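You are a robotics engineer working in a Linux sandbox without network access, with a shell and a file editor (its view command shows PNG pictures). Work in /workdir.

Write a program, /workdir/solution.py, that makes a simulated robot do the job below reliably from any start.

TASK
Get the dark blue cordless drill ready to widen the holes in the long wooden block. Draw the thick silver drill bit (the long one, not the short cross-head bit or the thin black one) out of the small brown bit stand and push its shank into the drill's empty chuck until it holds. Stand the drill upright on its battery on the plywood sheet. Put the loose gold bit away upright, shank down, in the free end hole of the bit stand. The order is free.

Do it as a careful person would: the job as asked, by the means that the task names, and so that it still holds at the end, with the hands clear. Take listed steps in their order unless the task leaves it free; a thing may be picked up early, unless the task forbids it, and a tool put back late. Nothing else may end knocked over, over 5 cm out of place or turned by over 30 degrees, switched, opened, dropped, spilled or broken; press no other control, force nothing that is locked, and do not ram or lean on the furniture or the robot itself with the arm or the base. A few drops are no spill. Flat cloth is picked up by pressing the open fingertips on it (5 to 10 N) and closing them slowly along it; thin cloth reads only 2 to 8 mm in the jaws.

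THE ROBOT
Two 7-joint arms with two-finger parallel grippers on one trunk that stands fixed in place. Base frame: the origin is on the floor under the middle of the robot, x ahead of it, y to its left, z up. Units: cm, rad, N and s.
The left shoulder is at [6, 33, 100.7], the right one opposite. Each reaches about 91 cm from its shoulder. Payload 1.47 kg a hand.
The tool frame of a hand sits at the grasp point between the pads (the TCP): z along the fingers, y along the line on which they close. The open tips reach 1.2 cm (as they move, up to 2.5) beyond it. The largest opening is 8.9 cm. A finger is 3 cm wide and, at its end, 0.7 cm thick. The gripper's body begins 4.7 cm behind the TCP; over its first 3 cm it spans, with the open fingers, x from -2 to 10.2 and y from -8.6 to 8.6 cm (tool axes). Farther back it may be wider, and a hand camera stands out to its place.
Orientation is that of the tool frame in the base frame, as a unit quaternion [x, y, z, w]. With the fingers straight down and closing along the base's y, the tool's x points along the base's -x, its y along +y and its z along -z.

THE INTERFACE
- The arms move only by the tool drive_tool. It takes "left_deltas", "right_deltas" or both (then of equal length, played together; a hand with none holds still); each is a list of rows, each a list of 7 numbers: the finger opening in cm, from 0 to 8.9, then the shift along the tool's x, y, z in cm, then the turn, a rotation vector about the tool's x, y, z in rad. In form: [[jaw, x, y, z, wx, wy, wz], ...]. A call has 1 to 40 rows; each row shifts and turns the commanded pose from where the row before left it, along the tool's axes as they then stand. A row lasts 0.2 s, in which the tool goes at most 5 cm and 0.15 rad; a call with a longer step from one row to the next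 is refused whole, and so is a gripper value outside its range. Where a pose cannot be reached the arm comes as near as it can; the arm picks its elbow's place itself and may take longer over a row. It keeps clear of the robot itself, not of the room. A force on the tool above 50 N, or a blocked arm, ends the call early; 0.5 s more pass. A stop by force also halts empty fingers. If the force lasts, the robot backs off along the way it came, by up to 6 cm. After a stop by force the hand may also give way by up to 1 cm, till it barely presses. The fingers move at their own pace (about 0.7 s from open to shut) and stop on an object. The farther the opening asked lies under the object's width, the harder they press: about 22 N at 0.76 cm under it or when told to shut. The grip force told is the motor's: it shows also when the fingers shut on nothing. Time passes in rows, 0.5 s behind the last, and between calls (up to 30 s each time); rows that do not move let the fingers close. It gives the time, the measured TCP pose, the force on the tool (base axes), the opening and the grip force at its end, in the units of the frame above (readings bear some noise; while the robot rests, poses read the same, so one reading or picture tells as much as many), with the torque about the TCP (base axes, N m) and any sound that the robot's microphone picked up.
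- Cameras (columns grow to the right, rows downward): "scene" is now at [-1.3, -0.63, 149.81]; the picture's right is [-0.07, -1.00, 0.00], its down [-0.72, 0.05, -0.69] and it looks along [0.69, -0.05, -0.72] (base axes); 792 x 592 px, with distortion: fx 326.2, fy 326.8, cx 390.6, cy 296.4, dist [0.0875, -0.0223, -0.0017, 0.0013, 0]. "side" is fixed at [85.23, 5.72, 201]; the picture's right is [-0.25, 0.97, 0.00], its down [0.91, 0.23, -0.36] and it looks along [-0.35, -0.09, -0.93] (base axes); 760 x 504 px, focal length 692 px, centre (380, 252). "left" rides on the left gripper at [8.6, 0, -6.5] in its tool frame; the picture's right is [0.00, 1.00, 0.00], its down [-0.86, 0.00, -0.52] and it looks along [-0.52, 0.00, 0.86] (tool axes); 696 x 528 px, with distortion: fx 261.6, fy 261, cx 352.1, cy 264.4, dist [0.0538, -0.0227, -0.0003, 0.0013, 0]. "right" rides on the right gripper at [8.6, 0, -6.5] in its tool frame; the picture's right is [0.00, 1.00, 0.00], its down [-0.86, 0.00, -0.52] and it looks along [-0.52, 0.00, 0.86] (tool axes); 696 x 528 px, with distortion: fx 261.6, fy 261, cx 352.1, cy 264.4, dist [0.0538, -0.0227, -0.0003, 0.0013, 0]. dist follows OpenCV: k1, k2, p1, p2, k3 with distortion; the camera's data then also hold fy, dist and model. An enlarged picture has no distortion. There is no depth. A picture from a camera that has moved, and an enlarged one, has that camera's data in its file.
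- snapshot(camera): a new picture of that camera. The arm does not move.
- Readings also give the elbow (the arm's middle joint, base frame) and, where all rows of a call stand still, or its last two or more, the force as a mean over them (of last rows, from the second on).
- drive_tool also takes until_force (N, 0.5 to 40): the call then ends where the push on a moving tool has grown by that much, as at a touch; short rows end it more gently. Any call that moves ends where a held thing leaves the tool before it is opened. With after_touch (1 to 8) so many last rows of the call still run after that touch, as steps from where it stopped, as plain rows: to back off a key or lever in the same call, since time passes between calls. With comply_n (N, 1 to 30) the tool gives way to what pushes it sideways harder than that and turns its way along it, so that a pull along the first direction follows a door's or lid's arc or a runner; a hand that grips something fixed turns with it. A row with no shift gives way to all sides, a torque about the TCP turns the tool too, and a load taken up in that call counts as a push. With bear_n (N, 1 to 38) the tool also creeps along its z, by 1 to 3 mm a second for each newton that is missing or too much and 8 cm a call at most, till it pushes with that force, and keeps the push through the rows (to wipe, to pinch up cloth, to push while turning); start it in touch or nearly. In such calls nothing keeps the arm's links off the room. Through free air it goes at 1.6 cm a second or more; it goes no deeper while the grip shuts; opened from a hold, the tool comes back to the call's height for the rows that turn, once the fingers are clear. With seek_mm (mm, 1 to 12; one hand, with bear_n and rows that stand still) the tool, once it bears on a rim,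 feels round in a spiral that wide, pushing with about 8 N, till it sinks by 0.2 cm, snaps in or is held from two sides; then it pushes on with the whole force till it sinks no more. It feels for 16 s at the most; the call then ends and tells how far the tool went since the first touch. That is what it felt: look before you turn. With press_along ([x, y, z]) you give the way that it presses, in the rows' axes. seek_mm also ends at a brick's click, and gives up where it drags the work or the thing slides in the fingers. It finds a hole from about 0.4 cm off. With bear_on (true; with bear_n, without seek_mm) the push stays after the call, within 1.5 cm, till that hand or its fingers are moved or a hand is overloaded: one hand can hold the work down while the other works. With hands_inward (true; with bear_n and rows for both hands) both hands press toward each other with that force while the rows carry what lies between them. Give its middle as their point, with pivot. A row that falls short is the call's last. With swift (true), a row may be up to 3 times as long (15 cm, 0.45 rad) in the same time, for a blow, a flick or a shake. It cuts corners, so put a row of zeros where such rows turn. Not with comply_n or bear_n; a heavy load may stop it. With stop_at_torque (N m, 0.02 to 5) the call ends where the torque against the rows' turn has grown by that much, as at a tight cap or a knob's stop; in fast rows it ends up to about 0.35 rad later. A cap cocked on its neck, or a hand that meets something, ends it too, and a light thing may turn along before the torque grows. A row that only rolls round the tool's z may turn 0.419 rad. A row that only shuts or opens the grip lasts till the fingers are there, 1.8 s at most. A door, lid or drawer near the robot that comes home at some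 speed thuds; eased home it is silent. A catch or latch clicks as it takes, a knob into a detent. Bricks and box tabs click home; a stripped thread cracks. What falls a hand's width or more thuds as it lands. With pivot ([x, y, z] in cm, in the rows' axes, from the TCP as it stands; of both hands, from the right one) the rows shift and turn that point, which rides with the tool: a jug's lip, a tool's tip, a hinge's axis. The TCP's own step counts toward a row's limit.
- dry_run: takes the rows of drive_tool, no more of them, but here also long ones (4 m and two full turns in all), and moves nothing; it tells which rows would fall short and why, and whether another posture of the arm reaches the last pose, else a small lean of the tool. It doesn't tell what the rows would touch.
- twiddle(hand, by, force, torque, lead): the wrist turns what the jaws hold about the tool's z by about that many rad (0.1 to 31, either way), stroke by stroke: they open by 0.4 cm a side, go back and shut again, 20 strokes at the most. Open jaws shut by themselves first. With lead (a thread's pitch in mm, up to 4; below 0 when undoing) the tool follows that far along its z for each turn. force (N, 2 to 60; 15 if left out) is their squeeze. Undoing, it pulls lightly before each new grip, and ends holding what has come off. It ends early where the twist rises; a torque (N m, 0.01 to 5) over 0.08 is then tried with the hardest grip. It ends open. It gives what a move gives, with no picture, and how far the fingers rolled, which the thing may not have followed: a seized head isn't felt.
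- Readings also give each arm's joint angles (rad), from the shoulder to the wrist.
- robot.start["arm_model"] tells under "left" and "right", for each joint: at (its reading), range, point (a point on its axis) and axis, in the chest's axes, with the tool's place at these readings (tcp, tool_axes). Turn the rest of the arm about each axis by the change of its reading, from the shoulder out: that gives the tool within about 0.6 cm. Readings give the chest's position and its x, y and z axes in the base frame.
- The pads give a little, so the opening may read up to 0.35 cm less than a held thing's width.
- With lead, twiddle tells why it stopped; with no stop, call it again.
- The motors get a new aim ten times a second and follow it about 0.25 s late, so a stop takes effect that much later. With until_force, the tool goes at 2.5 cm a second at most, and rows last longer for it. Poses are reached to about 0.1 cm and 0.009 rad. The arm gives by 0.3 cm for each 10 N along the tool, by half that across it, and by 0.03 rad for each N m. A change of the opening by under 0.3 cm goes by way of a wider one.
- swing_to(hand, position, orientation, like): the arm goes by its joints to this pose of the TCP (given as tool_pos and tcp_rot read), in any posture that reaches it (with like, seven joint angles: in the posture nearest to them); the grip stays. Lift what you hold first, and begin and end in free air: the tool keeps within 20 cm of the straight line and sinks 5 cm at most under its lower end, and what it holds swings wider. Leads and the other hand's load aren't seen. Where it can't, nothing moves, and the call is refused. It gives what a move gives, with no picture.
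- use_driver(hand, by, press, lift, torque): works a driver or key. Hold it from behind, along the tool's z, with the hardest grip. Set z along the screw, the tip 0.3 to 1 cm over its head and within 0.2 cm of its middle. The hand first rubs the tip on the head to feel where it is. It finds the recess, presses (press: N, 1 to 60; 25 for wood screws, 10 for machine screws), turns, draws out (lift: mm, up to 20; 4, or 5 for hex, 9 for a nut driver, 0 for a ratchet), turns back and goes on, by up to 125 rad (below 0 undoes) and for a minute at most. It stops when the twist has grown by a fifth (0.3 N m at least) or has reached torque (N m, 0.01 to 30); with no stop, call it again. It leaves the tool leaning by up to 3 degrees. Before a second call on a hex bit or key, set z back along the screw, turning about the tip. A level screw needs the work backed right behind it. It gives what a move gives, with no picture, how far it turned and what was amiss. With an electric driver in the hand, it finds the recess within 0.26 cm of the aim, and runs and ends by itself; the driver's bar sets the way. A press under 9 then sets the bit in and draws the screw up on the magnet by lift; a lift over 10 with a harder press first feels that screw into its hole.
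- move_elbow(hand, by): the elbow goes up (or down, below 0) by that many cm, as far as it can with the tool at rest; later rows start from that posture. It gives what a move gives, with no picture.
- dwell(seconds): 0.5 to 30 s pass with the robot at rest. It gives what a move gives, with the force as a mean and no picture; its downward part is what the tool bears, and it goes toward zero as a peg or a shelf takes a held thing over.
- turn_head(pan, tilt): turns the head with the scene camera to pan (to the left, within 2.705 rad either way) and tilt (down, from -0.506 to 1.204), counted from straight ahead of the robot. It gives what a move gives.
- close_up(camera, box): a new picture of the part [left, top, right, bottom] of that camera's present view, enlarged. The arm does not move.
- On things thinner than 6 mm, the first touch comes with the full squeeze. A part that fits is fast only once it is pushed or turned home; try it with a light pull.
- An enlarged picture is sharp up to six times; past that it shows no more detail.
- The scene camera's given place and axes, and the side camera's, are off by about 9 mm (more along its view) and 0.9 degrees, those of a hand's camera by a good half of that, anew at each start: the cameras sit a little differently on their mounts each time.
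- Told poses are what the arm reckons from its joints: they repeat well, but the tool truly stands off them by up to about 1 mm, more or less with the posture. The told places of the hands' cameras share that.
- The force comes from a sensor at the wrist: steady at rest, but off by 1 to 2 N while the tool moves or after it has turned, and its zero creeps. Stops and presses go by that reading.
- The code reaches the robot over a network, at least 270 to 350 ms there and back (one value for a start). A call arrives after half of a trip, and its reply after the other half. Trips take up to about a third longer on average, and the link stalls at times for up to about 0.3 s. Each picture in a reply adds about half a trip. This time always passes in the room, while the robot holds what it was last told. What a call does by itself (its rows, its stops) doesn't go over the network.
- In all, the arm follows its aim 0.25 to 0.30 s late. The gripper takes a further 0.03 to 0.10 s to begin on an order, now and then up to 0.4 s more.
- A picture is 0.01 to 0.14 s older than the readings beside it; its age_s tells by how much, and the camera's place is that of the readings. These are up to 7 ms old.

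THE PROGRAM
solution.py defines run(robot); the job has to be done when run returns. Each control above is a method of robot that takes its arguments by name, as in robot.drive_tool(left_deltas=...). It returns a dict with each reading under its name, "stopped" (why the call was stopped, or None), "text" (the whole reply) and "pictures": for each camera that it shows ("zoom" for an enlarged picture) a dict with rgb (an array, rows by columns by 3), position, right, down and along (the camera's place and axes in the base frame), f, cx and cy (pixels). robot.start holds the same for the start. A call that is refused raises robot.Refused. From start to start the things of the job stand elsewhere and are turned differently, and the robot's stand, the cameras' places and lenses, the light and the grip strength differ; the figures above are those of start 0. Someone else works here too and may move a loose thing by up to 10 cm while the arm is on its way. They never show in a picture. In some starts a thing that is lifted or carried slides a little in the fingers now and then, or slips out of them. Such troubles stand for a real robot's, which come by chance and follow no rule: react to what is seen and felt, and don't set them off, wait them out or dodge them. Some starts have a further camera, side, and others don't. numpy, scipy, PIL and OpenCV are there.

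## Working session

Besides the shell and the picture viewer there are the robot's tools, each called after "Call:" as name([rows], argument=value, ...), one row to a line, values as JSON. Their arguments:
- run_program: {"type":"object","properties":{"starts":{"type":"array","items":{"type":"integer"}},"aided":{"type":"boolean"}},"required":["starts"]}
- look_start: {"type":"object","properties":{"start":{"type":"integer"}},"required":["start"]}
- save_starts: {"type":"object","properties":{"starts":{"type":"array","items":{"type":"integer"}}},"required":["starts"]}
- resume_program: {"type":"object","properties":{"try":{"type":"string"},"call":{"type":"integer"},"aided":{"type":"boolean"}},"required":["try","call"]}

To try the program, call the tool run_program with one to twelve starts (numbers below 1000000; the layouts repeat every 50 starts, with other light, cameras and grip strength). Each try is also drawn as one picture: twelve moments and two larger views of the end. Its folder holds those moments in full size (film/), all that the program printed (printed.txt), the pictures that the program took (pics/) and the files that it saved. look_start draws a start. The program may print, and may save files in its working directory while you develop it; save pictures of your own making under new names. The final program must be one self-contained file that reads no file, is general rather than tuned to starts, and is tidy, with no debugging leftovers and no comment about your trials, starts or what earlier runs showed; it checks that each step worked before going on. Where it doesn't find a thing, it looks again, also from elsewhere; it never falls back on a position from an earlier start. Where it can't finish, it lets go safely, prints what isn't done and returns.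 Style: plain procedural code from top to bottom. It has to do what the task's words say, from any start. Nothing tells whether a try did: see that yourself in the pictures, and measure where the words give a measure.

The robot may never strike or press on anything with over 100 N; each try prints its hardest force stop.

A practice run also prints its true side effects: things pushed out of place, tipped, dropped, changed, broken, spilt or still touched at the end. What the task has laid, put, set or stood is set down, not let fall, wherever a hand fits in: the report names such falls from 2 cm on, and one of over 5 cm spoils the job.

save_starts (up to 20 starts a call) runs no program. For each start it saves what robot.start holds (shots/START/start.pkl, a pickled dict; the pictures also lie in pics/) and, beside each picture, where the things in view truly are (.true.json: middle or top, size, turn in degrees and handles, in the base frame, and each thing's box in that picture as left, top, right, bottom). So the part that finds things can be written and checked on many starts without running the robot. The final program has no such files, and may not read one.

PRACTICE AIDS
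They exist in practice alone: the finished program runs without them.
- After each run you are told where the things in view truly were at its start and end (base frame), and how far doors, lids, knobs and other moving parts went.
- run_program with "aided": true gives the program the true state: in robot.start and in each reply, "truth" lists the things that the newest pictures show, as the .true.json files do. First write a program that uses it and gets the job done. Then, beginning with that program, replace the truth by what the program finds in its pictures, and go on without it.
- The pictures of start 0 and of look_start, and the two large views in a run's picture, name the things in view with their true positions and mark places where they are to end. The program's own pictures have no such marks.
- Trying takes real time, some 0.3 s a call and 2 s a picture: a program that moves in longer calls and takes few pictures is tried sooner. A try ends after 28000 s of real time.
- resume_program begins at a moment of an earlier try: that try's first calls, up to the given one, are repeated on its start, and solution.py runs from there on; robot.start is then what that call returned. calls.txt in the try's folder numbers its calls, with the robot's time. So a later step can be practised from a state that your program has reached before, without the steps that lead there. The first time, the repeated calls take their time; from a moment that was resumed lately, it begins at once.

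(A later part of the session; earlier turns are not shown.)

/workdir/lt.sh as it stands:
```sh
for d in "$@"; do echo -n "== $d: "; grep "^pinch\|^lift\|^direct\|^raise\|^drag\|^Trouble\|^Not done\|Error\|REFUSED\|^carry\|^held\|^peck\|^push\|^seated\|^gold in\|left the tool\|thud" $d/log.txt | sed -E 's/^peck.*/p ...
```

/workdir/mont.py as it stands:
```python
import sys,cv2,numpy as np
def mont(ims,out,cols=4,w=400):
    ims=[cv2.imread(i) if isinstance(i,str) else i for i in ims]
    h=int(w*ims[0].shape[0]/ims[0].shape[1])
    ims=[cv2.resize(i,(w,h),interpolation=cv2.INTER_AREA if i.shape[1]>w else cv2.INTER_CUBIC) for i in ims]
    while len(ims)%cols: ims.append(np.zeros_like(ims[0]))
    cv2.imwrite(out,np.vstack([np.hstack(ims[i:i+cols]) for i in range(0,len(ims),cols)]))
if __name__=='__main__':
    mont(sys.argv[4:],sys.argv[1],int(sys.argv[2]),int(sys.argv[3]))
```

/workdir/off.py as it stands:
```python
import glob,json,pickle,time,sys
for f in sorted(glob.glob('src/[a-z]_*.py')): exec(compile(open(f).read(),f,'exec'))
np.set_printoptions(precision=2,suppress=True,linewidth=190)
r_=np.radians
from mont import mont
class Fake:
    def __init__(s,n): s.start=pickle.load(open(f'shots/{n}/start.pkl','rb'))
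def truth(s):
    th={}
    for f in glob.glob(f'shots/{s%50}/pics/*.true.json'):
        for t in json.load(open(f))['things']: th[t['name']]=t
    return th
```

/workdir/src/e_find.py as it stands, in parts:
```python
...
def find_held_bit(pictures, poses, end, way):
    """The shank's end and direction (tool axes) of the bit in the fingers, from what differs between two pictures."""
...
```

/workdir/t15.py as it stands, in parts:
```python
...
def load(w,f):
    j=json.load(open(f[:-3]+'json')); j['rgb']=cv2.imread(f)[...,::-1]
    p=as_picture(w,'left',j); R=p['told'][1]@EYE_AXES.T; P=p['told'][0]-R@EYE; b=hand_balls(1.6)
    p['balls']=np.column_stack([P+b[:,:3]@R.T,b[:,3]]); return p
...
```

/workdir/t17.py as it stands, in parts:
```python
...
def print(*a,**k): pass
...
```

Call:
run_program(starts=[50,53,55,57,59,62,70,74,84,86,88,117], aided=true)

```text
start 50: the program ran to its end; ended at 711 s after 320 calls; force stops 0; side effects: none; picture: runs/041_start50/film.png
truly, at the start (base frame, cm): drill chuck middle [65.0, 31.1, 106.2], turned to -0.0 degrees (shut 0.0, open 360.0); cordless angle drill middle [65.0, 33.1, 94.4], turned -90.0 degrees; plywood sheet top [62.0, -22.0, 76.2], turned 90.0 degrees; gold drill bit middle [54.7, 20.0, 75.3], turned 90.0 degrees; first bit stand hole top [53.2, 14.1, 76.0], turned -177.0 degrees
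truly, at the end (base frame, cm): drill chuck middle [46.3, -19.4, 107.4], turned to 3.1 degrees (shut 0.0, open 360.0); cordless angle drill middle [47.8, -20.8, 95.6], turned 138.0 degrees; plywood sheet top [62.0, -22.0, 76.2], turned 90.0 degrees; gold drill bit middle [53.1, 14.1, 80.7], turned 16.0 degrees; first bit stand hole top [53.2, 14.1, 76.0], turned -177.0 degrees; thick silver drill bit middle [43.0, -16.5, 107.4], turned -132.0 degrees; drill direction switch middle [48.0, -21.7, 97.4], slid to 0.5 (shut -0.5, open 0.5); drill trigger middle [47.4, -20.5, 94.1], slid to -0.0 (shut 0.0, open 0.7)
truly, parts that move: drill chuck turns from 0 (shut) to 360 (open) degrees: -0 at the start, -0 to 4.2 on the way, 3.1 at the end; drill direction switch slides from -5 (shut) to 5 (open) mm: 5 at the start, 5 to 5 on the way, 5 at the end; drill trigger slides from 0 (shut) to 7 (open) mm: -0 at the start, -0 to -0 on the way, -0 at the end; sleep key slides from 0 (shut) to 2 (open) mm: -0 at the start, -0 to -0 on the way, -0 at the end; mute key slides from 0 (shut) to 2 (open) mm: -0 at the start, -0 to -0 on the way, -0 at the end; zoom key slides from 0 (shut) to 2 (open) mm: -0 at the start, -0 to -0 on the way, -0 at the end; escape key slides from 0 (shut) to 4 (open) mm: -0 at the start, -0 to -0 on the way, -0 at the end; sliding clamp jaw slides from 0 (shut) to 135 (open) mm: 41.7 at the start, 41.7 to 41.7 on the way, 41.7 at the end

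start 53: the program ran to its end; ended at 464 s after 213 calls; force stops 0; side effects: none; picture: runs/041_start53/film.png
truly, at the start (base frame, cm): drill chuck middle [65.0, 21.1, 106.2], turned to -0.0 degrees (shut 0.0, open 360.0); cordless angle drill middle [65.0, 23.1, 94.4], turned -90.0 degrees; plywood sheet top [62.0, -32.0, 76.2], turned 90.0 degrees; gold drill bit middle [54.7, 10.0, 75.3], turned 90.0 degrees; first bit stand hole top [54.1, 22.0, 76.0], turned 19.0 degrees; drill direction switch middle [65.5, 23.9, 96.2], slid to 0.5 (shut -0.5, open 0.5)
truly, at the end (base frame, cm): drill chuck middle [54.4, -29.7, 107.4], turned to -0.4 degrees (shut 0.0, open 360.0); cordless angle drill middle [55.9, -31.1, 95.6], turned 138.0 degrees; plywood sheet top [62.0, -32.0, 76.2], turned 90.0 degrees; gold drill bit middle [54.1, 21.9, 80.7], turned -20.0 degrees; first bit stand hole top [54.1, 22.0, 76.0], turned 19.0 degrees; thick silver drill bit middle [51.2, -26.8, 107.4], turned 48.0 degrees; drill direction switch middle [56.2, -32.0, 97.4], slid to 0.5 (shut -0.5, open 0.5); drill trigger middle [55.6, -30.8, 94.1], slid to -0.0 (shut 0.0, open 0.7)
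truly, parts that move: drill chuck turns from 0 (shut) to 360 (open) degrees: -0 at the start, -0.4 to -0 on the way, -0.4 at the end; drill direction switch slides from -5 (shut) to 5 (open) mm: 5 at the start, 5 to 5 on the way, 5 at the end; drill trigger slides from 0 (shut) to 7 (open) mm: -0 at the start, -0 to -0 on the way, -0 at the end; sleep key slides from 0 (shut) to 2 (open) mm: -0 at the start, -0 to -0 on the way, -0 at the end; mute key slides from 0 (shut) to 2 (open) mm: -0 at the start, -0 to -0 on the way, -0 at the end; quieter key slides from 0 (shut) to 2 (open) mm: -0 at the start, -0 to -0 on the way, -0 at the end; louder key slides from 0 (shut) to 2 (open) mm: -0 at the start, -0 to -0 on the way, -0 at the end; zoom key slides from 0 (shut) to 2 (open) mm: -0 at the start, -0 to -0 on the way, -0 at the end

start 55: the program ran to its end; ended at 558 s after 257 calls; force stops 0; side effects: none; picture: runs/041_start55/film.png
truly, at the start (base frame, cm): drill chuck middle [60.0, 26.0, 106.2], turned to -0.0 degrees (shut 0.0, open 360.0); cordless angle drill middle [60.0, 28.1, 94.4], turned -90.0 degrees; plywood sheet top [57.0, -27.0, 76.2], turned 90.0 degrees; gold drill bit middle [49.8, 15.0, 75.3], turned 90.0 degrees; first bit stand hole top [59.9, 15.2, 76.0], turned 108.0 degrees
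truly, at the end (base frame, cm): drill chuck middle [49.2, -25.4, 107.4], turned to 5.3 degrees (shut 0.0, open 360.0); cordless angle drill middle [50.7, -26.8, 95.6], turned 137.0 degrees; plywood sheet top [57.0, -27.0, 76.2], turned 90.0 degrees; gold drill bit middle [59.9, 15.3, 80.7], turned -28.0 degrees; first bit stand hole top [59.9, 15.2, 76.0], turned 108.0 degrees; thick silver drill bit middle [46.1, -22.4, 107.4], turned 47.0 degrees; drill direction switch middle [50.9, -27.7, 97.4], slid to 0.5 (shut -0.5, open 0.5); drill trigger middle [50.4, -26.5, 94.1], slid to -0.0 (shut 0.0, open 0.7)
truly, parts that move: drill chuck turns from 0 (shut) to 360 (open) degrees: -0 at the start, -0 to 5.9 on the way, 5.3 at the end; drill direction switch slides from -5 (shut) to 5 (open) mm: 5 at the start, 5 to 5 on the way, 5 at the end; drill trigger slides from 0 (shut) to 7 (open) mm: -0 at the start, -0 to -0 on the way, -0 at the end; sleep key slides from 0 (shut) to 2 (open) mm: -0 at the start, -0 to -0 on the way, -0 at the end; mute key slides from 0 (shut) to 2 (open) mm: -0 at the start, -0 to -0 on the way, -0 at the end; escape key slides from 0 (shut) to 4 (open) mm: -0 at the start, -0 to -0 on the way, -0 at the end; louder key slides from 0 (shut) to 2 (open) mm: -0 at the start, -0 to -0 on the way, -0 at the end; f-one key slides from 0 (shut) to 4 (open) mm: -0 at the start, -0 to -0 on the way, -0 at the end

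start 57: the program ran to its end; ended at 539 s after 256 calls; force stops 0; side effects: none; picture: runs/041_start57/film.png
truly, at the start (base frame, cm): drill chuck middle [65.0, 31.0, 106.2], turned to -0.0 degrees (shut 0.0, open 360.0); cordless angle drill middle [65.0, 33.1, 94.4], turned -90.0 degrees; plywood sheet top [62.0, -22.0, 76.2], turned 90.0 degrees; gold drill bit middle [54.8, 20.0, 75.3], turned 90.0 degrees; first bit stand hole top [51.2, 28.6, 76.0], turned -23.0 degrees
truly, at the end (base frame, cm): drill chuck middle [50.0, -20.0, 107.4], turned to -1.9 degrees (shut 0.0, open 360.0); cordless angle drill middle [51.5, -21.3, 95.6], turned 139.0 degrees; plywood sheet top [62.0, -22.0, 76.2], turned 90.0 degrees; gold drill bit middle [51.1, 28.5, 80.7], turned 28.0 degrees; first bit stand hole top [51.2, 28.6, 76.0], turned -24.0 degrees; thick silver drill bit middle [46.7, -17.1, 107.4], turned 49.0 degrees; drill direction switch middle [51.8, -22.2, 97.4], slid to 0.5 (shut -0.5, open 0.5); drill trigger middle [51.2, -21.0, 94.1], slid to -0.0 (shut 0.0, open 0.7); cross-head driver bit middle [41.6, 32.8, 79.5], turned -24.0 degrees
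truly, parts that move: drill chuck turns from 0 (shut) to 360 (open) degrees: -0 at the start, -1.9 to -0 on the way, -1.9 at the end; drill direction switch slides from -5 (shut) to 5 (open) mm: 5 at the start, 5 to 5 on the way, 5 at the end; drill trigger slides from 0 (shut) to 7 (open) mm: -0 at the start, -0 to -0 on the way, -0 at the end; sleep key slides from 0 (shut) to 2 (open) mm: -0 at the start, -0 to -0 on the way, -0 at the end; mute key slides from 0 (shut) to 2 (open) mm: -0 at the start, -0 to -0 on the way, -0 at the end; zoom key slides from 0 (shut) to 2 (open) mm: -0 at the start, -0 to -0 on the way, -0 at the end; escape key slides from 0 (shut) to 4 (open) mm: -0 at the start, -0 to -0 on the way, -0 at the end; sliding clamp jaw slides from 0 (shut) to 135 (open) mm: 41.7 at the start, 41.7 to 41.7 on the way, 41.7 at the end

start 59: the program ran to its end; ended at 685 s after 322 calls; force stops 0; side effects: none; picture: runs/041_start59/film.png
truly, at the start (base frame, cm): drill chuck middle [65.0, 26.1, 106.2], turned to -0.0 degrees (shut 0.0, open 360.0); cordless angle drill middle [65.0, 28.1, 94.4], turned -90.0 degrees; plywood sheet top [62.0, -27.0, 76.2], turned 90.0 degrees; gold drill bit middle [54.7, 15.0, 75.3], turned 90.0 degrees; first bit stand hole top [54.1, 6.8, 76.0], turned -169.0 degrees; wooden block middle [55.7, -9.2, 80.6], turned 90.0 degrees; bar clamp middle [42.4, 0.5, 68.1], turned 152.0 degrees
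truly, at the end (base frame, cm): drill chuck middle [51.4, -25.1, 107.4], turned to 2.1 degrees (shut 0.0, open 360.0); cordless angle drill middle [52.8, -26.6, 95.6], turned 133.0 degrees; plywood sheet top [62.0, -27.0, 76.2], turned 90.0 degrees; gold drill bit middle [54.2, 6.9, 80.7], turned 107.0 degrees; first bit stand hole top [54.1, 6.8, 76.0], turned -169.0 degrees; thick silver drill bit middle [48.4, -21.9, 107.4], turned -137.0 degrees; drill direction switch middle [52.9, -27.5, 97.4], slid to 0.5 (shut -0.5, open 0.5); drill trigger middle [52.5, -26.3, 94.1], slid to -0.0 (shut 0.0, open 0.7)
truly, parts that move: drill chuck turns from 0 (shut) to 360 (open) degrees: -0 at the start, -0 to 2.2 on the way, 2.1 at the end; drill direction switch slides from -5 (shut) to 5 (open) mm: 5 at the start, 5 to 5 on the way, 5 at the end; drill trigger slides from 0 (shut) to 7 (open) mm: -0 at the start, -0 to -0 on the way, -0 at the end; sleep key slides from 0 (shut) to 2 (open) mm: -0 at the start, -0 to -0 on the way, -0 at the end; mute key slides from 0 (shut) to 2 (open) mm: -0 at the start, -0 to -0 on the way, -0 at the end; zoom key slides from 0 (shut) to 2 (open) mm: -0 at the start, -0 to -0 on the way, -0 at the end; escape key slides from 0 (shut) to 4 (open) mm: -0 at the start, -0 to -0 on the way, -0 at the end; sliding clamp jaw slides from 0 (shut) to 135 (open) mm: 41.7 at the start, 41.7 to 41.7 on the way, 41.7 at the end

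start 62: the program ran to its end; ended at 463 s after 212 calls; force stops 0; side effects: none; picture: runs/041_start62/film.png
truly, at the start (base frame, cm): drill chuck middle [70.0, 26.1, 106.2], turned to -0.0 degrees (shut 0.0, open 360.0); cordless angle drill middle [70.0, 28.1, 94.4], turned -90.0 degrees; plywood sheet top [67.0, -27.0, 76.2], turned 90.0 degrees; gold drill bit middle [59.7, 15.0, 75.3], turned 90.0 degrees; first bit stand hole top [68.1, 7.5, 76.0], turned 5.0 degrees; bar clamp middle [47.4, 0.5, 68.1], turned 152.0 degrees; wooden block middle [60.7, -9.2, 80.6], turned 90.0 degrees
truly, at the end (base frame, cm): drill chuck middle [54.4, -25.2, 107.4], turned to 0.2 degrees (shut 0.0, open 360.0); cordless angle drill middle [56.0, -26.5, 95.6], turned 140.0 degrees; plywood sheet top [67.0, -27.0, 76.2], turned 90.0 degrees; gold drill bit middle [68.2, 7.5, 80.7], turned 3.0 degrees; first bit stand hole top [68.1, 7.5, 76.0], turned 5.0 degrees; thick silver drill bit middle [51.1, -22.5, 107.4], turned 50.0 degrees; drill direction switch middle [56.3, -27.4, 97.4], slid to 0.5 (shut -0.5, open 0.5); drill trigger middle [55.7, -26.3, 94.1], slid to -0.0 (shut 0.0, open 0.7)
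truly, parts that move: drill chuck turns from 0 (shut) to 360 (open) degrees: -0 at the start, -0 to 0.4 on the way, 0.2 at the end; drill direction switch slides from -5 (shut) to 5 (open) mm: 5 at the start, 5 to 5 on the way, 5 at the end; drill trigger slides from 0 (shut) to 7 (open) mm: -0 at the start, -0 to -0 on the way, -0 at the end; sleep key slides from 0 (shut) to 2 (open) mm: -0 at the start, -0 to -0 on the way, -0 at the end; mute key slides from 0 (shut) to 2 (open) mm: -0 at the start, -0 to -0 on the way, -0 at the end; zoom key slides from 0 (shut) to 2 (open) mm: -0 at the start, -0 to -0 on the way, -0 at the end; escape key slides from 0 (shut) to 4 (open) mm: -0 at the start, -0 to -0 on the way, -0 at the end; quieter key slides from 0 (shut) to 2 (open) mm: -0 at the start, -0 to -0 on the way, -0 at the end

start 70: the program ran to its end; ended at 568 s after 255 calls; force stops 0; side effects: none; picture: runs/041_start70/film.png
truly, at the start (base frame, cm): drill chuck middle [65.0, 31.1, 106.2], turned to -0.0 degrees (shut 0.0, open 360.0); cordless angle drill middle [65.0, 33.1, 94.4], turned -90.0 degrees; plywood sheet top [62.0, -22.0, 76.2], turned 90.0 degrees; gold drill bit middle [54.7, 20.0, 75.3], turned 90.0 degrees; first bit stand hole top [67.1, 11.6, 76.0], turned -17.0 degrees; wooden block middle [55.7, -4.2, 80.6], turned 90.0 degrees; bar clamp middle [42.4, 5.5, 68.1], turned 152.0 degrees
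truly, at the end (base frame, cm): drill chuck middle [49.1, -19.7, 107.4], turned to -0.2 degrees (shut 0.0, open 360.0); cordless angle drill middle [50.6, -21.1, 95.6], turned 137.0 degrees; plywood sheet top [62.0, -22.0, 76.2], turned 90.0 degrees; gold drill bit middle [67.1, 11.6, 80.8], turned -16.0 degrees; first bit stand hole top [67.1, 11.6, 76.0], turned -17.0 degrees; thick silver drill bit middle [46.0, -16.8, 107.4], turned 47.0 degrees; drill direction switch middle [50.8, -22.0, 97.4], slid to 0.5 (shut -0.5, open 0.5); drill trigger middle [50.3, -20.8, 94.1], slid to -0.0 (shut 0.0, open 0.7)
truly, parts that move: drill chuck turns from 0 (shut) to 360 (open) degrees: -0 at the start, -0.2 to -0 on the way, -0.2 at the end; drill direction switch slides from -5 (shut) to 5 (open) mm: 5 at the start, 5 to 5 on the way, 5 at the end; drill trigger slides from 0 (shut) to 7 (open) mm: -0 at the start, -0 to -0 on the way, -0 at the end; sleep key slides from 0 (shut) to 2 (open) mm: -0 at the start, -0 to -0 on the way, -0 at the end; mute key slides from 0 (shut) to 2 (open) mm: -0 at the start, -0 to -0 on the way, -0 at the end; zoom key slides from 0 (shut) to 2 (open) mm: -0 at the start, -0 to -0 on the way, -0 at the end; escape key slides from 0 (shut) to 4 (open) mm: -0 at the start, -0 to -0 on the way, -0 at the end; sliding clamp jaw slides from 0 (shut) to 135 (open) mm: 41.7 at the start, 41.7 to 41.7 on the way, 41.7 at the end

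start 74: the program ran to its end; ended at 692 s after 304 calls; force stops 0; side effects: none; picture: runs/041_start74/film.png
truly, at the start (base frame, cm): drill chuck middle [60.0, 31.0, 106.2], turned to -0.0 degrees (shut 0.0, open 360.0); cordless angle drill middle [60.0, 33.1, 94.4], turned -90.0 degrees; plywood sheet top [57.0, -22.0, 76.2], turned 90.0 degrees; gold drill bit middle [49.7, 20.0, 75.3], turned 90.0 degrees; first bit stand hole top [48.9, 14.9, 76.0], turned 166.0 degrees; bar clamp middle [37.4, 5.5, 68.1], turned 152.0 degrees; wooden block middle [50.7, -4.2, 80.6], turned 90.0 degrees; drill direction switch middle [60.5, 33.9, 96.2], slid to 0.5 (shut -0.5, open 0.5); drill trigger middle [60.0, 32.6, 92.9], slid to -0.0 (shut 0.0, open 0.7)
truly, at the end (base frame, cm): drill chuck middle [53.7, -19.0, 107.4], turned to 1.0 degrees (shut 0.0, open 360.0); cordless angle drill middle [55.2, -20.3, 95.6], turned 138.0 degrees; plywood sheet top [57.0, -22.0, 76.2], turned 90.0 degrees; gold drill bit middle [48.9, 14.8, 80.7], turned -70.0 degrees; first bit stand hole top [48.9, 14.8, 76.0], turned 166.0 degrees; thick silver drill bit middle [50.5, -16.1, 107.4], turned -132.0 degrees; drill direction switch middle [55.4, -21.3, 97.4], slid to 0.5 (shut -0.5, open 0.5)
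truly, parts that move: drill chuck turns from 0 (shut) to 360 (open) degrees: -0 at the start, -0 to 1.2 on the way, 1 at the end; drill direction switch slides from -5 (shut) to 5 (open) mm: 5 at the start, 5 to 5 on the way, 5 at the end; drill trigger slides from 0 (shut) to 7 (open) mm: -0 at the start, -0 to -0 on the way, -0 at the end; escape key slides from 0 (shut) to 4 (open) mm: -0 at the start, -0 to -0 on the way, -0 at the end; sleep key slides from 0 (shut) to 2 (open) mm: -0 at the start, -0 to -0 on the way, -0 at the end; mute key slides from 0 (shut) to 2 (open) mm: -0 at the start, -0 to -0 on the way, -0 at the end; quieter key slides from 0 (shut) to 2 (open) mm: -0 at the start, -0 to -0 on the way, -0 at the end; zoom key slides from 0 (shut) to 2 (open) mm: -0 at the start, -0 to -0 on the way, -0 at the end

start 84: the program ran to its end; ended at 489 s after 239 calls; force stops 0; side effects: none; picture: runs/041_start84/film.png
truly, at the start (base frame, cm): drill chuck middle [70.0, 21.0, 106.2], turned to -0.0 degrees (shut 0.0, open 360.0); cordless angle drill middle [70.0, 23.1, 94.4], turned -90.0 degrees; plywood sheet top [67.0, -32.0, 76.2], turned 90.0 degrees; gold drill bit middle [59.8, 10.0, 75.3], turned 90.0 degrees; first bit stand hole top [70.2, 2.0, 76.0], turned -86.0 degrees; bar clamp middle [47.4, -4.5, 68.1], turned 152.0 degrees; wooden block middle [60.6, -14.2, 80.6], turned 90.0 degrees
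truly, at the end (base frame, cm): drill chuck middle [52.2, -29.3, 107.4], turned to 1.5 degrees (shut 0.0, open 360.0); cordless angle drill middle [53.8, -30.5, 95.6], turned 144.0 degrees; plywood sheet top [67.0, -32.0, 76.2], turned 90.0 degrees; gold drill bit middle [70.5, 1.2, 80.7], turned 20.0 degrees; first bit stand hole top [70.5, 1.2, 76.0], turned -85.0 degrees; thick silver drill bit middle [48.7, -26.8, 107.4], turned -126.0 degrees; drill direction switch middle [54.2, -31.4, 97.4], slid to 0.5 (shut -0.5, open 0.5); drill trigger middle [53.5, -30.3, 94.1], slid to -0.0 (shut 0.0, open 0.7)
truly, parts that move: drill chuck turns from 0 (shut) to 360 (open) degrees: -0 at the start, -0 to 3.7 on the way, 1.5 at the end; drill direction switch slides from -5 (shut) to 5 (open) mm: 5 at the start, 5 to 5 on the way, 5 at the end; drill trigger slides from 0 (shut) to 7 (open) mm: -0 at the start, -0 to -0 on the way, -0 at the end; sleep key slides from 0 (shut) to 2 (open) mm: -0 at the start, -0 to -0 on the way, -0 at the end; mute key slides from 0 (shut) to 2 (open) mm: -0 at the start, -0 to -0 on the way, -0 at the end; zoom key slides from 0 (shut) to 2 (open) mm: -0 at the start, -0 to -0 on the way, -0 at the end; escape key slides from 0 (shut) to 4 (open) mm: -0 at the start, -0 to -0 on the way, -0 at the end; sliding clamp jaw slides from 0 (shut) to 135 (open) mm: 41.7 at the start, 41.7 to 41.7 on the way, 41.7 at the end

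start 86: the program ran to its end; ended at 477 s after 220 calls; force stops 0; side effects: none; picture: runs/041_start86/film.png
truly, at the start (base frame, cm): drill chuck middle [70.0, 21.1, 106.2], turned to -0.0 degrees (shut 0.0, open 360.0); cordless angle drill middle [70.0, 23.1, 94.4], turned -90.0 degrees; plywood sheet top [67.0, -32.0, 76.2], turned 90.0 degrees; gold drill bit middle [59.7, 10.0, 75.3], turned 90.0 degrees; first bit stand hole top [46.8, 19.2, 76.0], turned -161.0 degrees
truly, at the end (base frame, cm): drill chuck middle [54.0, -29.8, 107.4], turned to -1.2 degrees (shut 0.0, open 360.0); cordless angle drill middle [55.6, -31.0, 95.6], turned 143.0 degrees; plywood sheet top [67.0, -32.0, 76.2], turned 90.0 degrees; gold drill bit middle [46.8, 19.1, 80.7], turned 9.0 degrees; first bit stand hole top [46.8, 19.2, 76.0], turned -161.0 degrees; thick silver drill bit middle [50.5, -27.2, 107.4], turned 53.0 degrees; drill direction switch middle [55.9, -31.9, 97.4], slid to 0.5 (shut -0.5, open 0.5); drill trigger middle [55.3, -30.8, 94.1], slid to -0.0 (shut 0.0, open 0.7)
truly, parts that move: drill chuck turns from 0 (shut) to 360 (open) degrees: -0 at the start, -1.2 to -0 on the way, -1.2 at the end; drill direction switch slides from -5 (shut) to 5 (open) mm: 5 at the start, 5 to 5 on the way, 5 at the end; drill trigger slides from 0 (shut) to 7 (open) mm: -0 at the start, -0 to -0 on the way, -0 at the end; sleep key slides from 0 (shut) to 2 (open) mm: -0 at the start, -0 to -0 on the way, -0 at the end; mute key slides from 0 (shut) to 2 (open) mm: -0 at the start, -0 to -0 on the way, -0 at the end; zoom key slides from 0 (shut) to 2 (open) mm: -0 at the start, -0 to -0 on the way, -0 at the end; escape key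 slides from 0 (shut) to 4 (open) mm: -0 at the start, -0 to -0 on the way, -0 at the end; sliding clamp jaw slides from 0 (shut) to 135 (open) mm: 41.7 at the start, 41.7 to 41.7 on the way, 41.7 at the end

start 88: the program ran to its end; ended at 551 s after 245 calls; force stops 0; side effects: none; picture: runs/041_start88/film.png
truly, at the start (base frame, cm): drill chuck middle [60.0, 21.0, 106.2], turned to -0.0 degrees (shut 0.0, open 360.0); cordless angle drill middle [60.0, 23.1, 94.4], turned -90.0 degrees; plywood sheet top [57.0, -32.0, 76.2], turned 90.0 degrees; gold drill bit middle [49.8, 10.0, 75.3], turned 90.0 degrees; first bit stand hole top [48.7, 4.1, 76.0], turned 175.0 degrees; wooden block middle [50.6, -14.2, 80.6], turned 90.0 degrees; bar clamp middle [37.4, -4.5, 68.1], turned 152.0 degrees
truly, at the end (base frame, cm): drill chuck middle [54.0, -30.1, 107.4], turned to -1.8 degrees (shut 0.0, open 360.0); cordless angle drill middle [55.6, -31.3, 95.6], turned 143.0 degrees; plywood sheet top [57.0, -32.0, 76.2], turned 90.0 degrees; gold drill bit middle [48.7, 4.0, 80.7], turned -29.0 degrees; first bit stand hole top [48.7, 4.1, 76.0], turned 175.0 degrees; thick silver drill bit middle [50.5, -27.6, 107.4], turned -127.0 degrees; drill direction switch middle [55.9, -32.2, 97.4], slid to 0.5 (shut -0.5, open 0.5); drill trigger middle [55.3, -31.1, 94.1], slid to -0.0 (shut 0.0, open 0.7)
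truly, parts that move: drill chuck turns from 0 (shut) to 360 (open) degrees: -0 at the start, -1.8 to -0 on the way, -1.8 at the end; drill direction switch slides from -5 (shut) to 5 (open) mm: 5 at the start, 5 to 5 on the way, 5 at the end; drill trigger slides from 0 (shut) to 7 (open) mm: -0 at the start, -0 to -0 on the way, -0 at the end; sleep key slides from 0 (shut) to 2 (open) mm: -0 at the start, -0 to -0 on the way, -0 at the end; mute key slides from 0 (shut) to 2 (open) mm: -0 at the start, -0 to -0 on the way, -0 at the end; quieter key slides from 0 (shut) to 2 (open) mm: -0 at the start, -0 to -0 on the way, -0 at the end; louder key slides from 0 (shut) to 2 (open) mm: -0 at the start, -0 to -0 on the way, -0 at the end; escape key slides from 0 (shut) to 4 (open) mm: -0 at the start, -0 to -0 on the way, -0 at the end

start 117: the program ran to its end; ended at 462 s after 221 calls; force stops 0; side effects: none; picture: runs/041_start117/film.png
truly, at the start (base frame, cm): drill chuck middle [70.0, 31.1, 106.2], turned to -0.0 degrees (shut 0.0, open 360.0); cordless angle drill middle [70.0, 33.1, 94.4], turned -90.0 degrees; plywood sheet top [67.0, -22.0, 76.2], turned 90.0 degrees; gold drill bit middle [59.7, 20.0, 75.3], turned 90.0 degrees; first bit stand hole top [59.5, 36.3, 76.0], turned 44.0 degrees; bar clamp middle [47.4, 5.5, 68.1], turned 152.0 degrees
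truly, at the end (base frame, cm): drill chuck middle [50.5, -19.7, 107.4], turned to 2.8 degrees (shut 0.0, open 360.0); cordless angle drill middle [52.0, -21.0, 95.6], turned 142.0 degrees; plywood sheet top [67.0, -22.0, 76.2], turned 90.0 degrees; gold drill bit middle [59.6, 36.3, 80.7], turned 3.0 degrees; first bit stand hole top [59.5, 36.3, 76.0], turned 44.0 degrees; thick silver drill bit middle [47.1, -17.0, 107.4], turned 52.0 degrees; drill direction switch middle [52.4, -21.8, 97.4], slid to 0.5 (shut -0.5, open 0.5); drill trigger middle [51.7, -20.7, 94.1], slid to -0.0 (shut 0.0, open 0.7)
truly, parts that move: drill chuck turns from 0 (shut) to 360 (open) degrees: -0 at the start, -0 to 3.4 on the way, 2.8 at the end; drill direction switch slides from -5 (shut) to 5 (open) mm: 5 at the start, 5 to 5 on the way, 5 at the end; drill trigger slides from 0 (shut) to 7 (open) mm: -0 at the start, -0 to -0 on the way, -0 at the end; sleep key slides from 0 (shut) to 2 (open) mm: -0 at the start, -0 to -0 on the way, -0 at the end; mute key slides from 0 (shut) to 2 (open) mm: -0 at the start, -0 to -0 on the way, -0 at the end; zoom key slides from 0 (shut) to 2 (open) mm: -0 at the start, -0 to -0 on the way, -0 at the end; escape key slides from 0 (shut) to 4 (open) mm: -0 at the start, -0 to -0 on the way, -0 at the end; web key slides from 0 (shut) to 2 (open) mm: -0 at the start, -0 to -0 on the way, -0 at the end
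```

```bash
cd /workdir; sh lt.sh runs/041* | sed -E 's/Trouble in putting the gold bit away/TG/g; s/direct True;//g; s/lift \[[^]]*\] \[ *-?0\. +-?0\. +-1\.\];//; s/held \[[^]]*\]/h/g; s/gold in 1.0;//; s/runs\///'
```

```text
== 041_start117: carry 95 [ 57. -21. 106.16];h 90.00 0.95;p;push 14 2.49 True;pinch True 2.5;raise (7, -80);h 181.0 0.94;p;seated True 2.25;
== 041_start50: carry 95 [ 53. -21. 106.12];h 91.00 0.88;p;push 14 2.77 True;pinch False -5.0;drag [-3.5 6.06 0. ] [180. 167.];pinch True 2.50;TG: the fingers missed the gold bit;pinch False -4.99;drag [-3.5 6.06 0. ] [167. 167.];pinch True 2.50;raise (0, -110);h 181.0 0.92;p;seated True 2.34;
== 041_start53: carry 95 [ 57. -31. 106.12];h 91.00 0.91;p;push 14 2.51 True;pinch True 2.5;raise (2, -140);h 180.0 0.91;p;seated True 2.47;
== 041_start55: carry 105 [ 57. -26. 106.2];h 92.00 0.51;p;p;push 14 2.59 True;pinch False -1.0;drag [-3.5 6.06 0. ] [180. 155.];pinch True 2.49;raise (0, -140);h 180.0 0.94;p;seated True 2.44;
== 041_start57: carry 95 [ 53. -21. 106.19];h 92.00 0.55;p;push 14 2.80 True;pinch True 2.5;TG: the fingers missed the gold bit;pinch True 2.5;raise (0, -100);h 181.0 0.96;p;seated True 2.39;
== 041_start59: carry 95 [ 57. -26. 106.16];h 89.00 0.95;p;push 14 2.69 True;pinch True 2.5;raise (2, -110);190 play<glide<raise_bit<pick_up_bit left the tool;TG: the gold bit did not come up with the fingers;pinch True 1.60;raise (0, -100);229 play<glide<raise_bit<pick_up_bit left the tool;TG: the gold bit did not come up with the fingers;pinch False -1.00;drag [-1.81 6.76 0. ] [150. 155.];pinch True 2.49;raise (0, -100);h 181.0 0.92;p;seated True 2.37;
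== 041_start62: carry 95 [ 57. -26. 106.32];h 90.00 0.94;p;push 14 2.74 True;pinch True 2.5;raise (2, -110);h 180.0 0.98;p;seated True 2.32;
== 041_start70: carry 95 [ 53. -21. 106.26];h 91.00 0.58;p;p;p;p;push 14 3.41 True;push 22 3.28 True;pinch False -3.0;drag [-1.81 6.76 0. ] [180. 155.];pinch True 2.49;raise (0, -90);h 180.0 0.95;p;seated True 2.28;
== 041_start74: carry 95 [ 57. -21. 106.25];h 92.00 0.54;p;p;p;p;p;p;p;p;p;p;p;p;p;p;p;p;p;p;p;p;Trouble in fitting the silver bit: the silver bit did not go into the chuck;h 97.00 0.97;h 97.00 0.65;p;p;push 14 2.46 True;pinch False -5.0;TG: the fingers missed the gold bit;pinch True 2.50;raise (0, -100);h 180.0 0.93;p;seated True 2.36;
== 041_start84: carry 95 [ 57. -32. 106.17];lift [70.04 8.21 75.97] [ 0.03 -0.26 -0.97];h 109.99 0.76;h 111.99 0.80;p;push 14 2.61 True;pinch True 3.29;raise (0, -110);direct False;REF;REF;REF;REF;h 177.0 0.79;p;seated True 2.19;
== 041_start86: carry 95 [ 57. -31. 106.3];h 89.00 0.94;p;push 14 2.52 True;pinch True 2.5;raise (7, -100);h 181.0 0.93;p;seated True 2.33;
== 041_start88: carry 95 [ 57. -31. 106.19];h 90.00 0.90;p;push 14 2.71 True;pinch False -5.0;drag [-3.5 6.06 0. ] [-180. -180.];pinch True 2.5;raise (0, -130);h 181.0 0.91;p;seated True 2.36;
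```

```bash
cd /workdir && cat > t21.py <<'EOF'
exec(open('off.py').read())
ims=[]
_b=best_fit
def best_fit(points,layers,size,yaws):
    r=_b(points,layers,size,yaws); ims.append(np.uint8(255*np.dstack([layers[0][0]]*3))[40:300]); return r
for d in sys.argv[1:]:
    f=sorted(glob.glob('runs/'+d+'/*held.pkl'))
    w,(pics,poses,mouth,inward)=pickle.load(open(f[0],'rb'))
    ims+=[p['rgb'][...,::-1] for p in pics]
    find_held_bit(pics,poses,*w['held']); print('   was',*w['held'])
mont(ims,'v/a.png',3,400)
EOF
python3 t21.py 041_start55 041_start57 041_start70 041_start74; grep -h "^peck" runs/041_start74/log.txt | head -22 | cut -c5-26 | tr '\n' ' '; echo; grep -B8 -A5 "^push 14" runs/041_start70/log.txt | sed -E 's/ q \[[^]]*\]//' | cut -c1-190
```

```text
held [0.77 0.   7.88] 92.00000000000001 0.5170568 [ 0.74 -0.27  0.62]
   was [0.02 0.   7.72] [-0.  0.  1.]
held [-0.49  0.    7.71] 92.00000000000001 0.5573988 [-0.66 -0.4   0.63]
   was [-0.11  0.    7.7 ] [-0. -0.  1.]
held [-0.35  0.    7.63] 91.00000000000001 0.58057714 [-0.65 -0.41  0.64]
   was [0.04 0.   7.63] [-0. -0.  1.]
held [-0.57  0.    7.93] 92.00000000000001 0.54680693 [-0.51 -0.57  0.65]
   was [-0.02  0.    7.64] [-0. -0.  1.]
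 [-0.07  0.02 -0.32] 0  [ 0.15  0.01 -0.29] 0  [-0.   -0.08 -0.3 ] 0  [-0.02  0.09 -0.29] 0  [ 0.1   0.04 -0.3 ] 0  [-0.14 -0.09 -0.29] 0  [ 0.02 -0.14 -0.29] 0  [ 0.09  0.05 -0.29] 0  [-0.14  0.16 -0.3 ] 0  [ 0.17 -0.11 -0.28] 0  [-0.01  0.29 -0.3 ] 0  [ 0.14  0.11 -0.31] 0  [-0.2   0.02 -0.27] 0  [-0.13 -0.26 -0.29] 0  [ 0.12  0.18 -0.28] 0  [-0.01 -0.25 -0.28] 0  [ 0.27  0.01 -0.29] 0  [ 0.13 -0.24 -0.29] 0  [ 0.04  0.26 -0.31] 0  [-0.25 -0.13 -0.31] 0  [-0.02  0.02 -0.09] 0  [-0.11 -0.06  1.13] 0 
peck [0.01 0.04 0.11] 0.8
   # 135 play<glide<feel_for_hole<fit_silver_bit l t 288.5 [42.38, -13.24, 107.36] F [-0.6, 0.3, -0.2] op 0.8 22.5 in row 15 (left hand): TOUCH 
peck [ 0.01 -0.08  0.1 ] 0.8
   # 136 play<glide<feel_for_hole<fit_silver_bit l t 292.5 [42.35, -13.3, 107.23] F [-1.1, 1.2, -0.2] op 0.8 22.8 in row 16 (left hand): TOUCH 
peck [-0.13 -0.04  0.12] 0.8
   # 137 play<glide<feel_for_hole<fit_silver_bit l t 299.6 [43.14, -13.97, 107.51] F [-0.2, -0.1, -0.1] op 0.8 23.1  
peck [ 0.15 -0.01  1.16] 0.8
   # 138 play<glide<shift_by<push_home l t 305.8 [44.71, -15.6, 107.58] F [-8.5, 8.5, 1.3] op 0.8 23.2  {'heard': 'snap'}
push 14 3.415756524555312 True
   # 139 play<rest<push_home<fit_silver_bit l t 307.1 [44.71, -15.6, 107.57] F [-9.1, 8.2, 1.0] op 0.8 22.9  {'_mean force': [-8.76, 8.44, 1.17]}
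   # 140 play<glide<shift_by<push_home l t 312.0 [44.41, -15.24, 107.4] F [-0.5, -2.2, -3.5] op 0.8 22.9  
   # 141 play<glide<shift_by<push_home l t 314.7 [44.62, -15.5, 107.53] F [-8.4, 6.6, -1.5] op 0.8 22.3  
push 22 3.281818862849221 True
   # 142 play<rest<push_home<fit_silver_bit l t 316.0 [44.63, -15.5, 107.53] F [-8.3, 6.8, -1.6] op 0.8 22.6  {'_mean force': [-8.14, 6.54, -1.49]}
```

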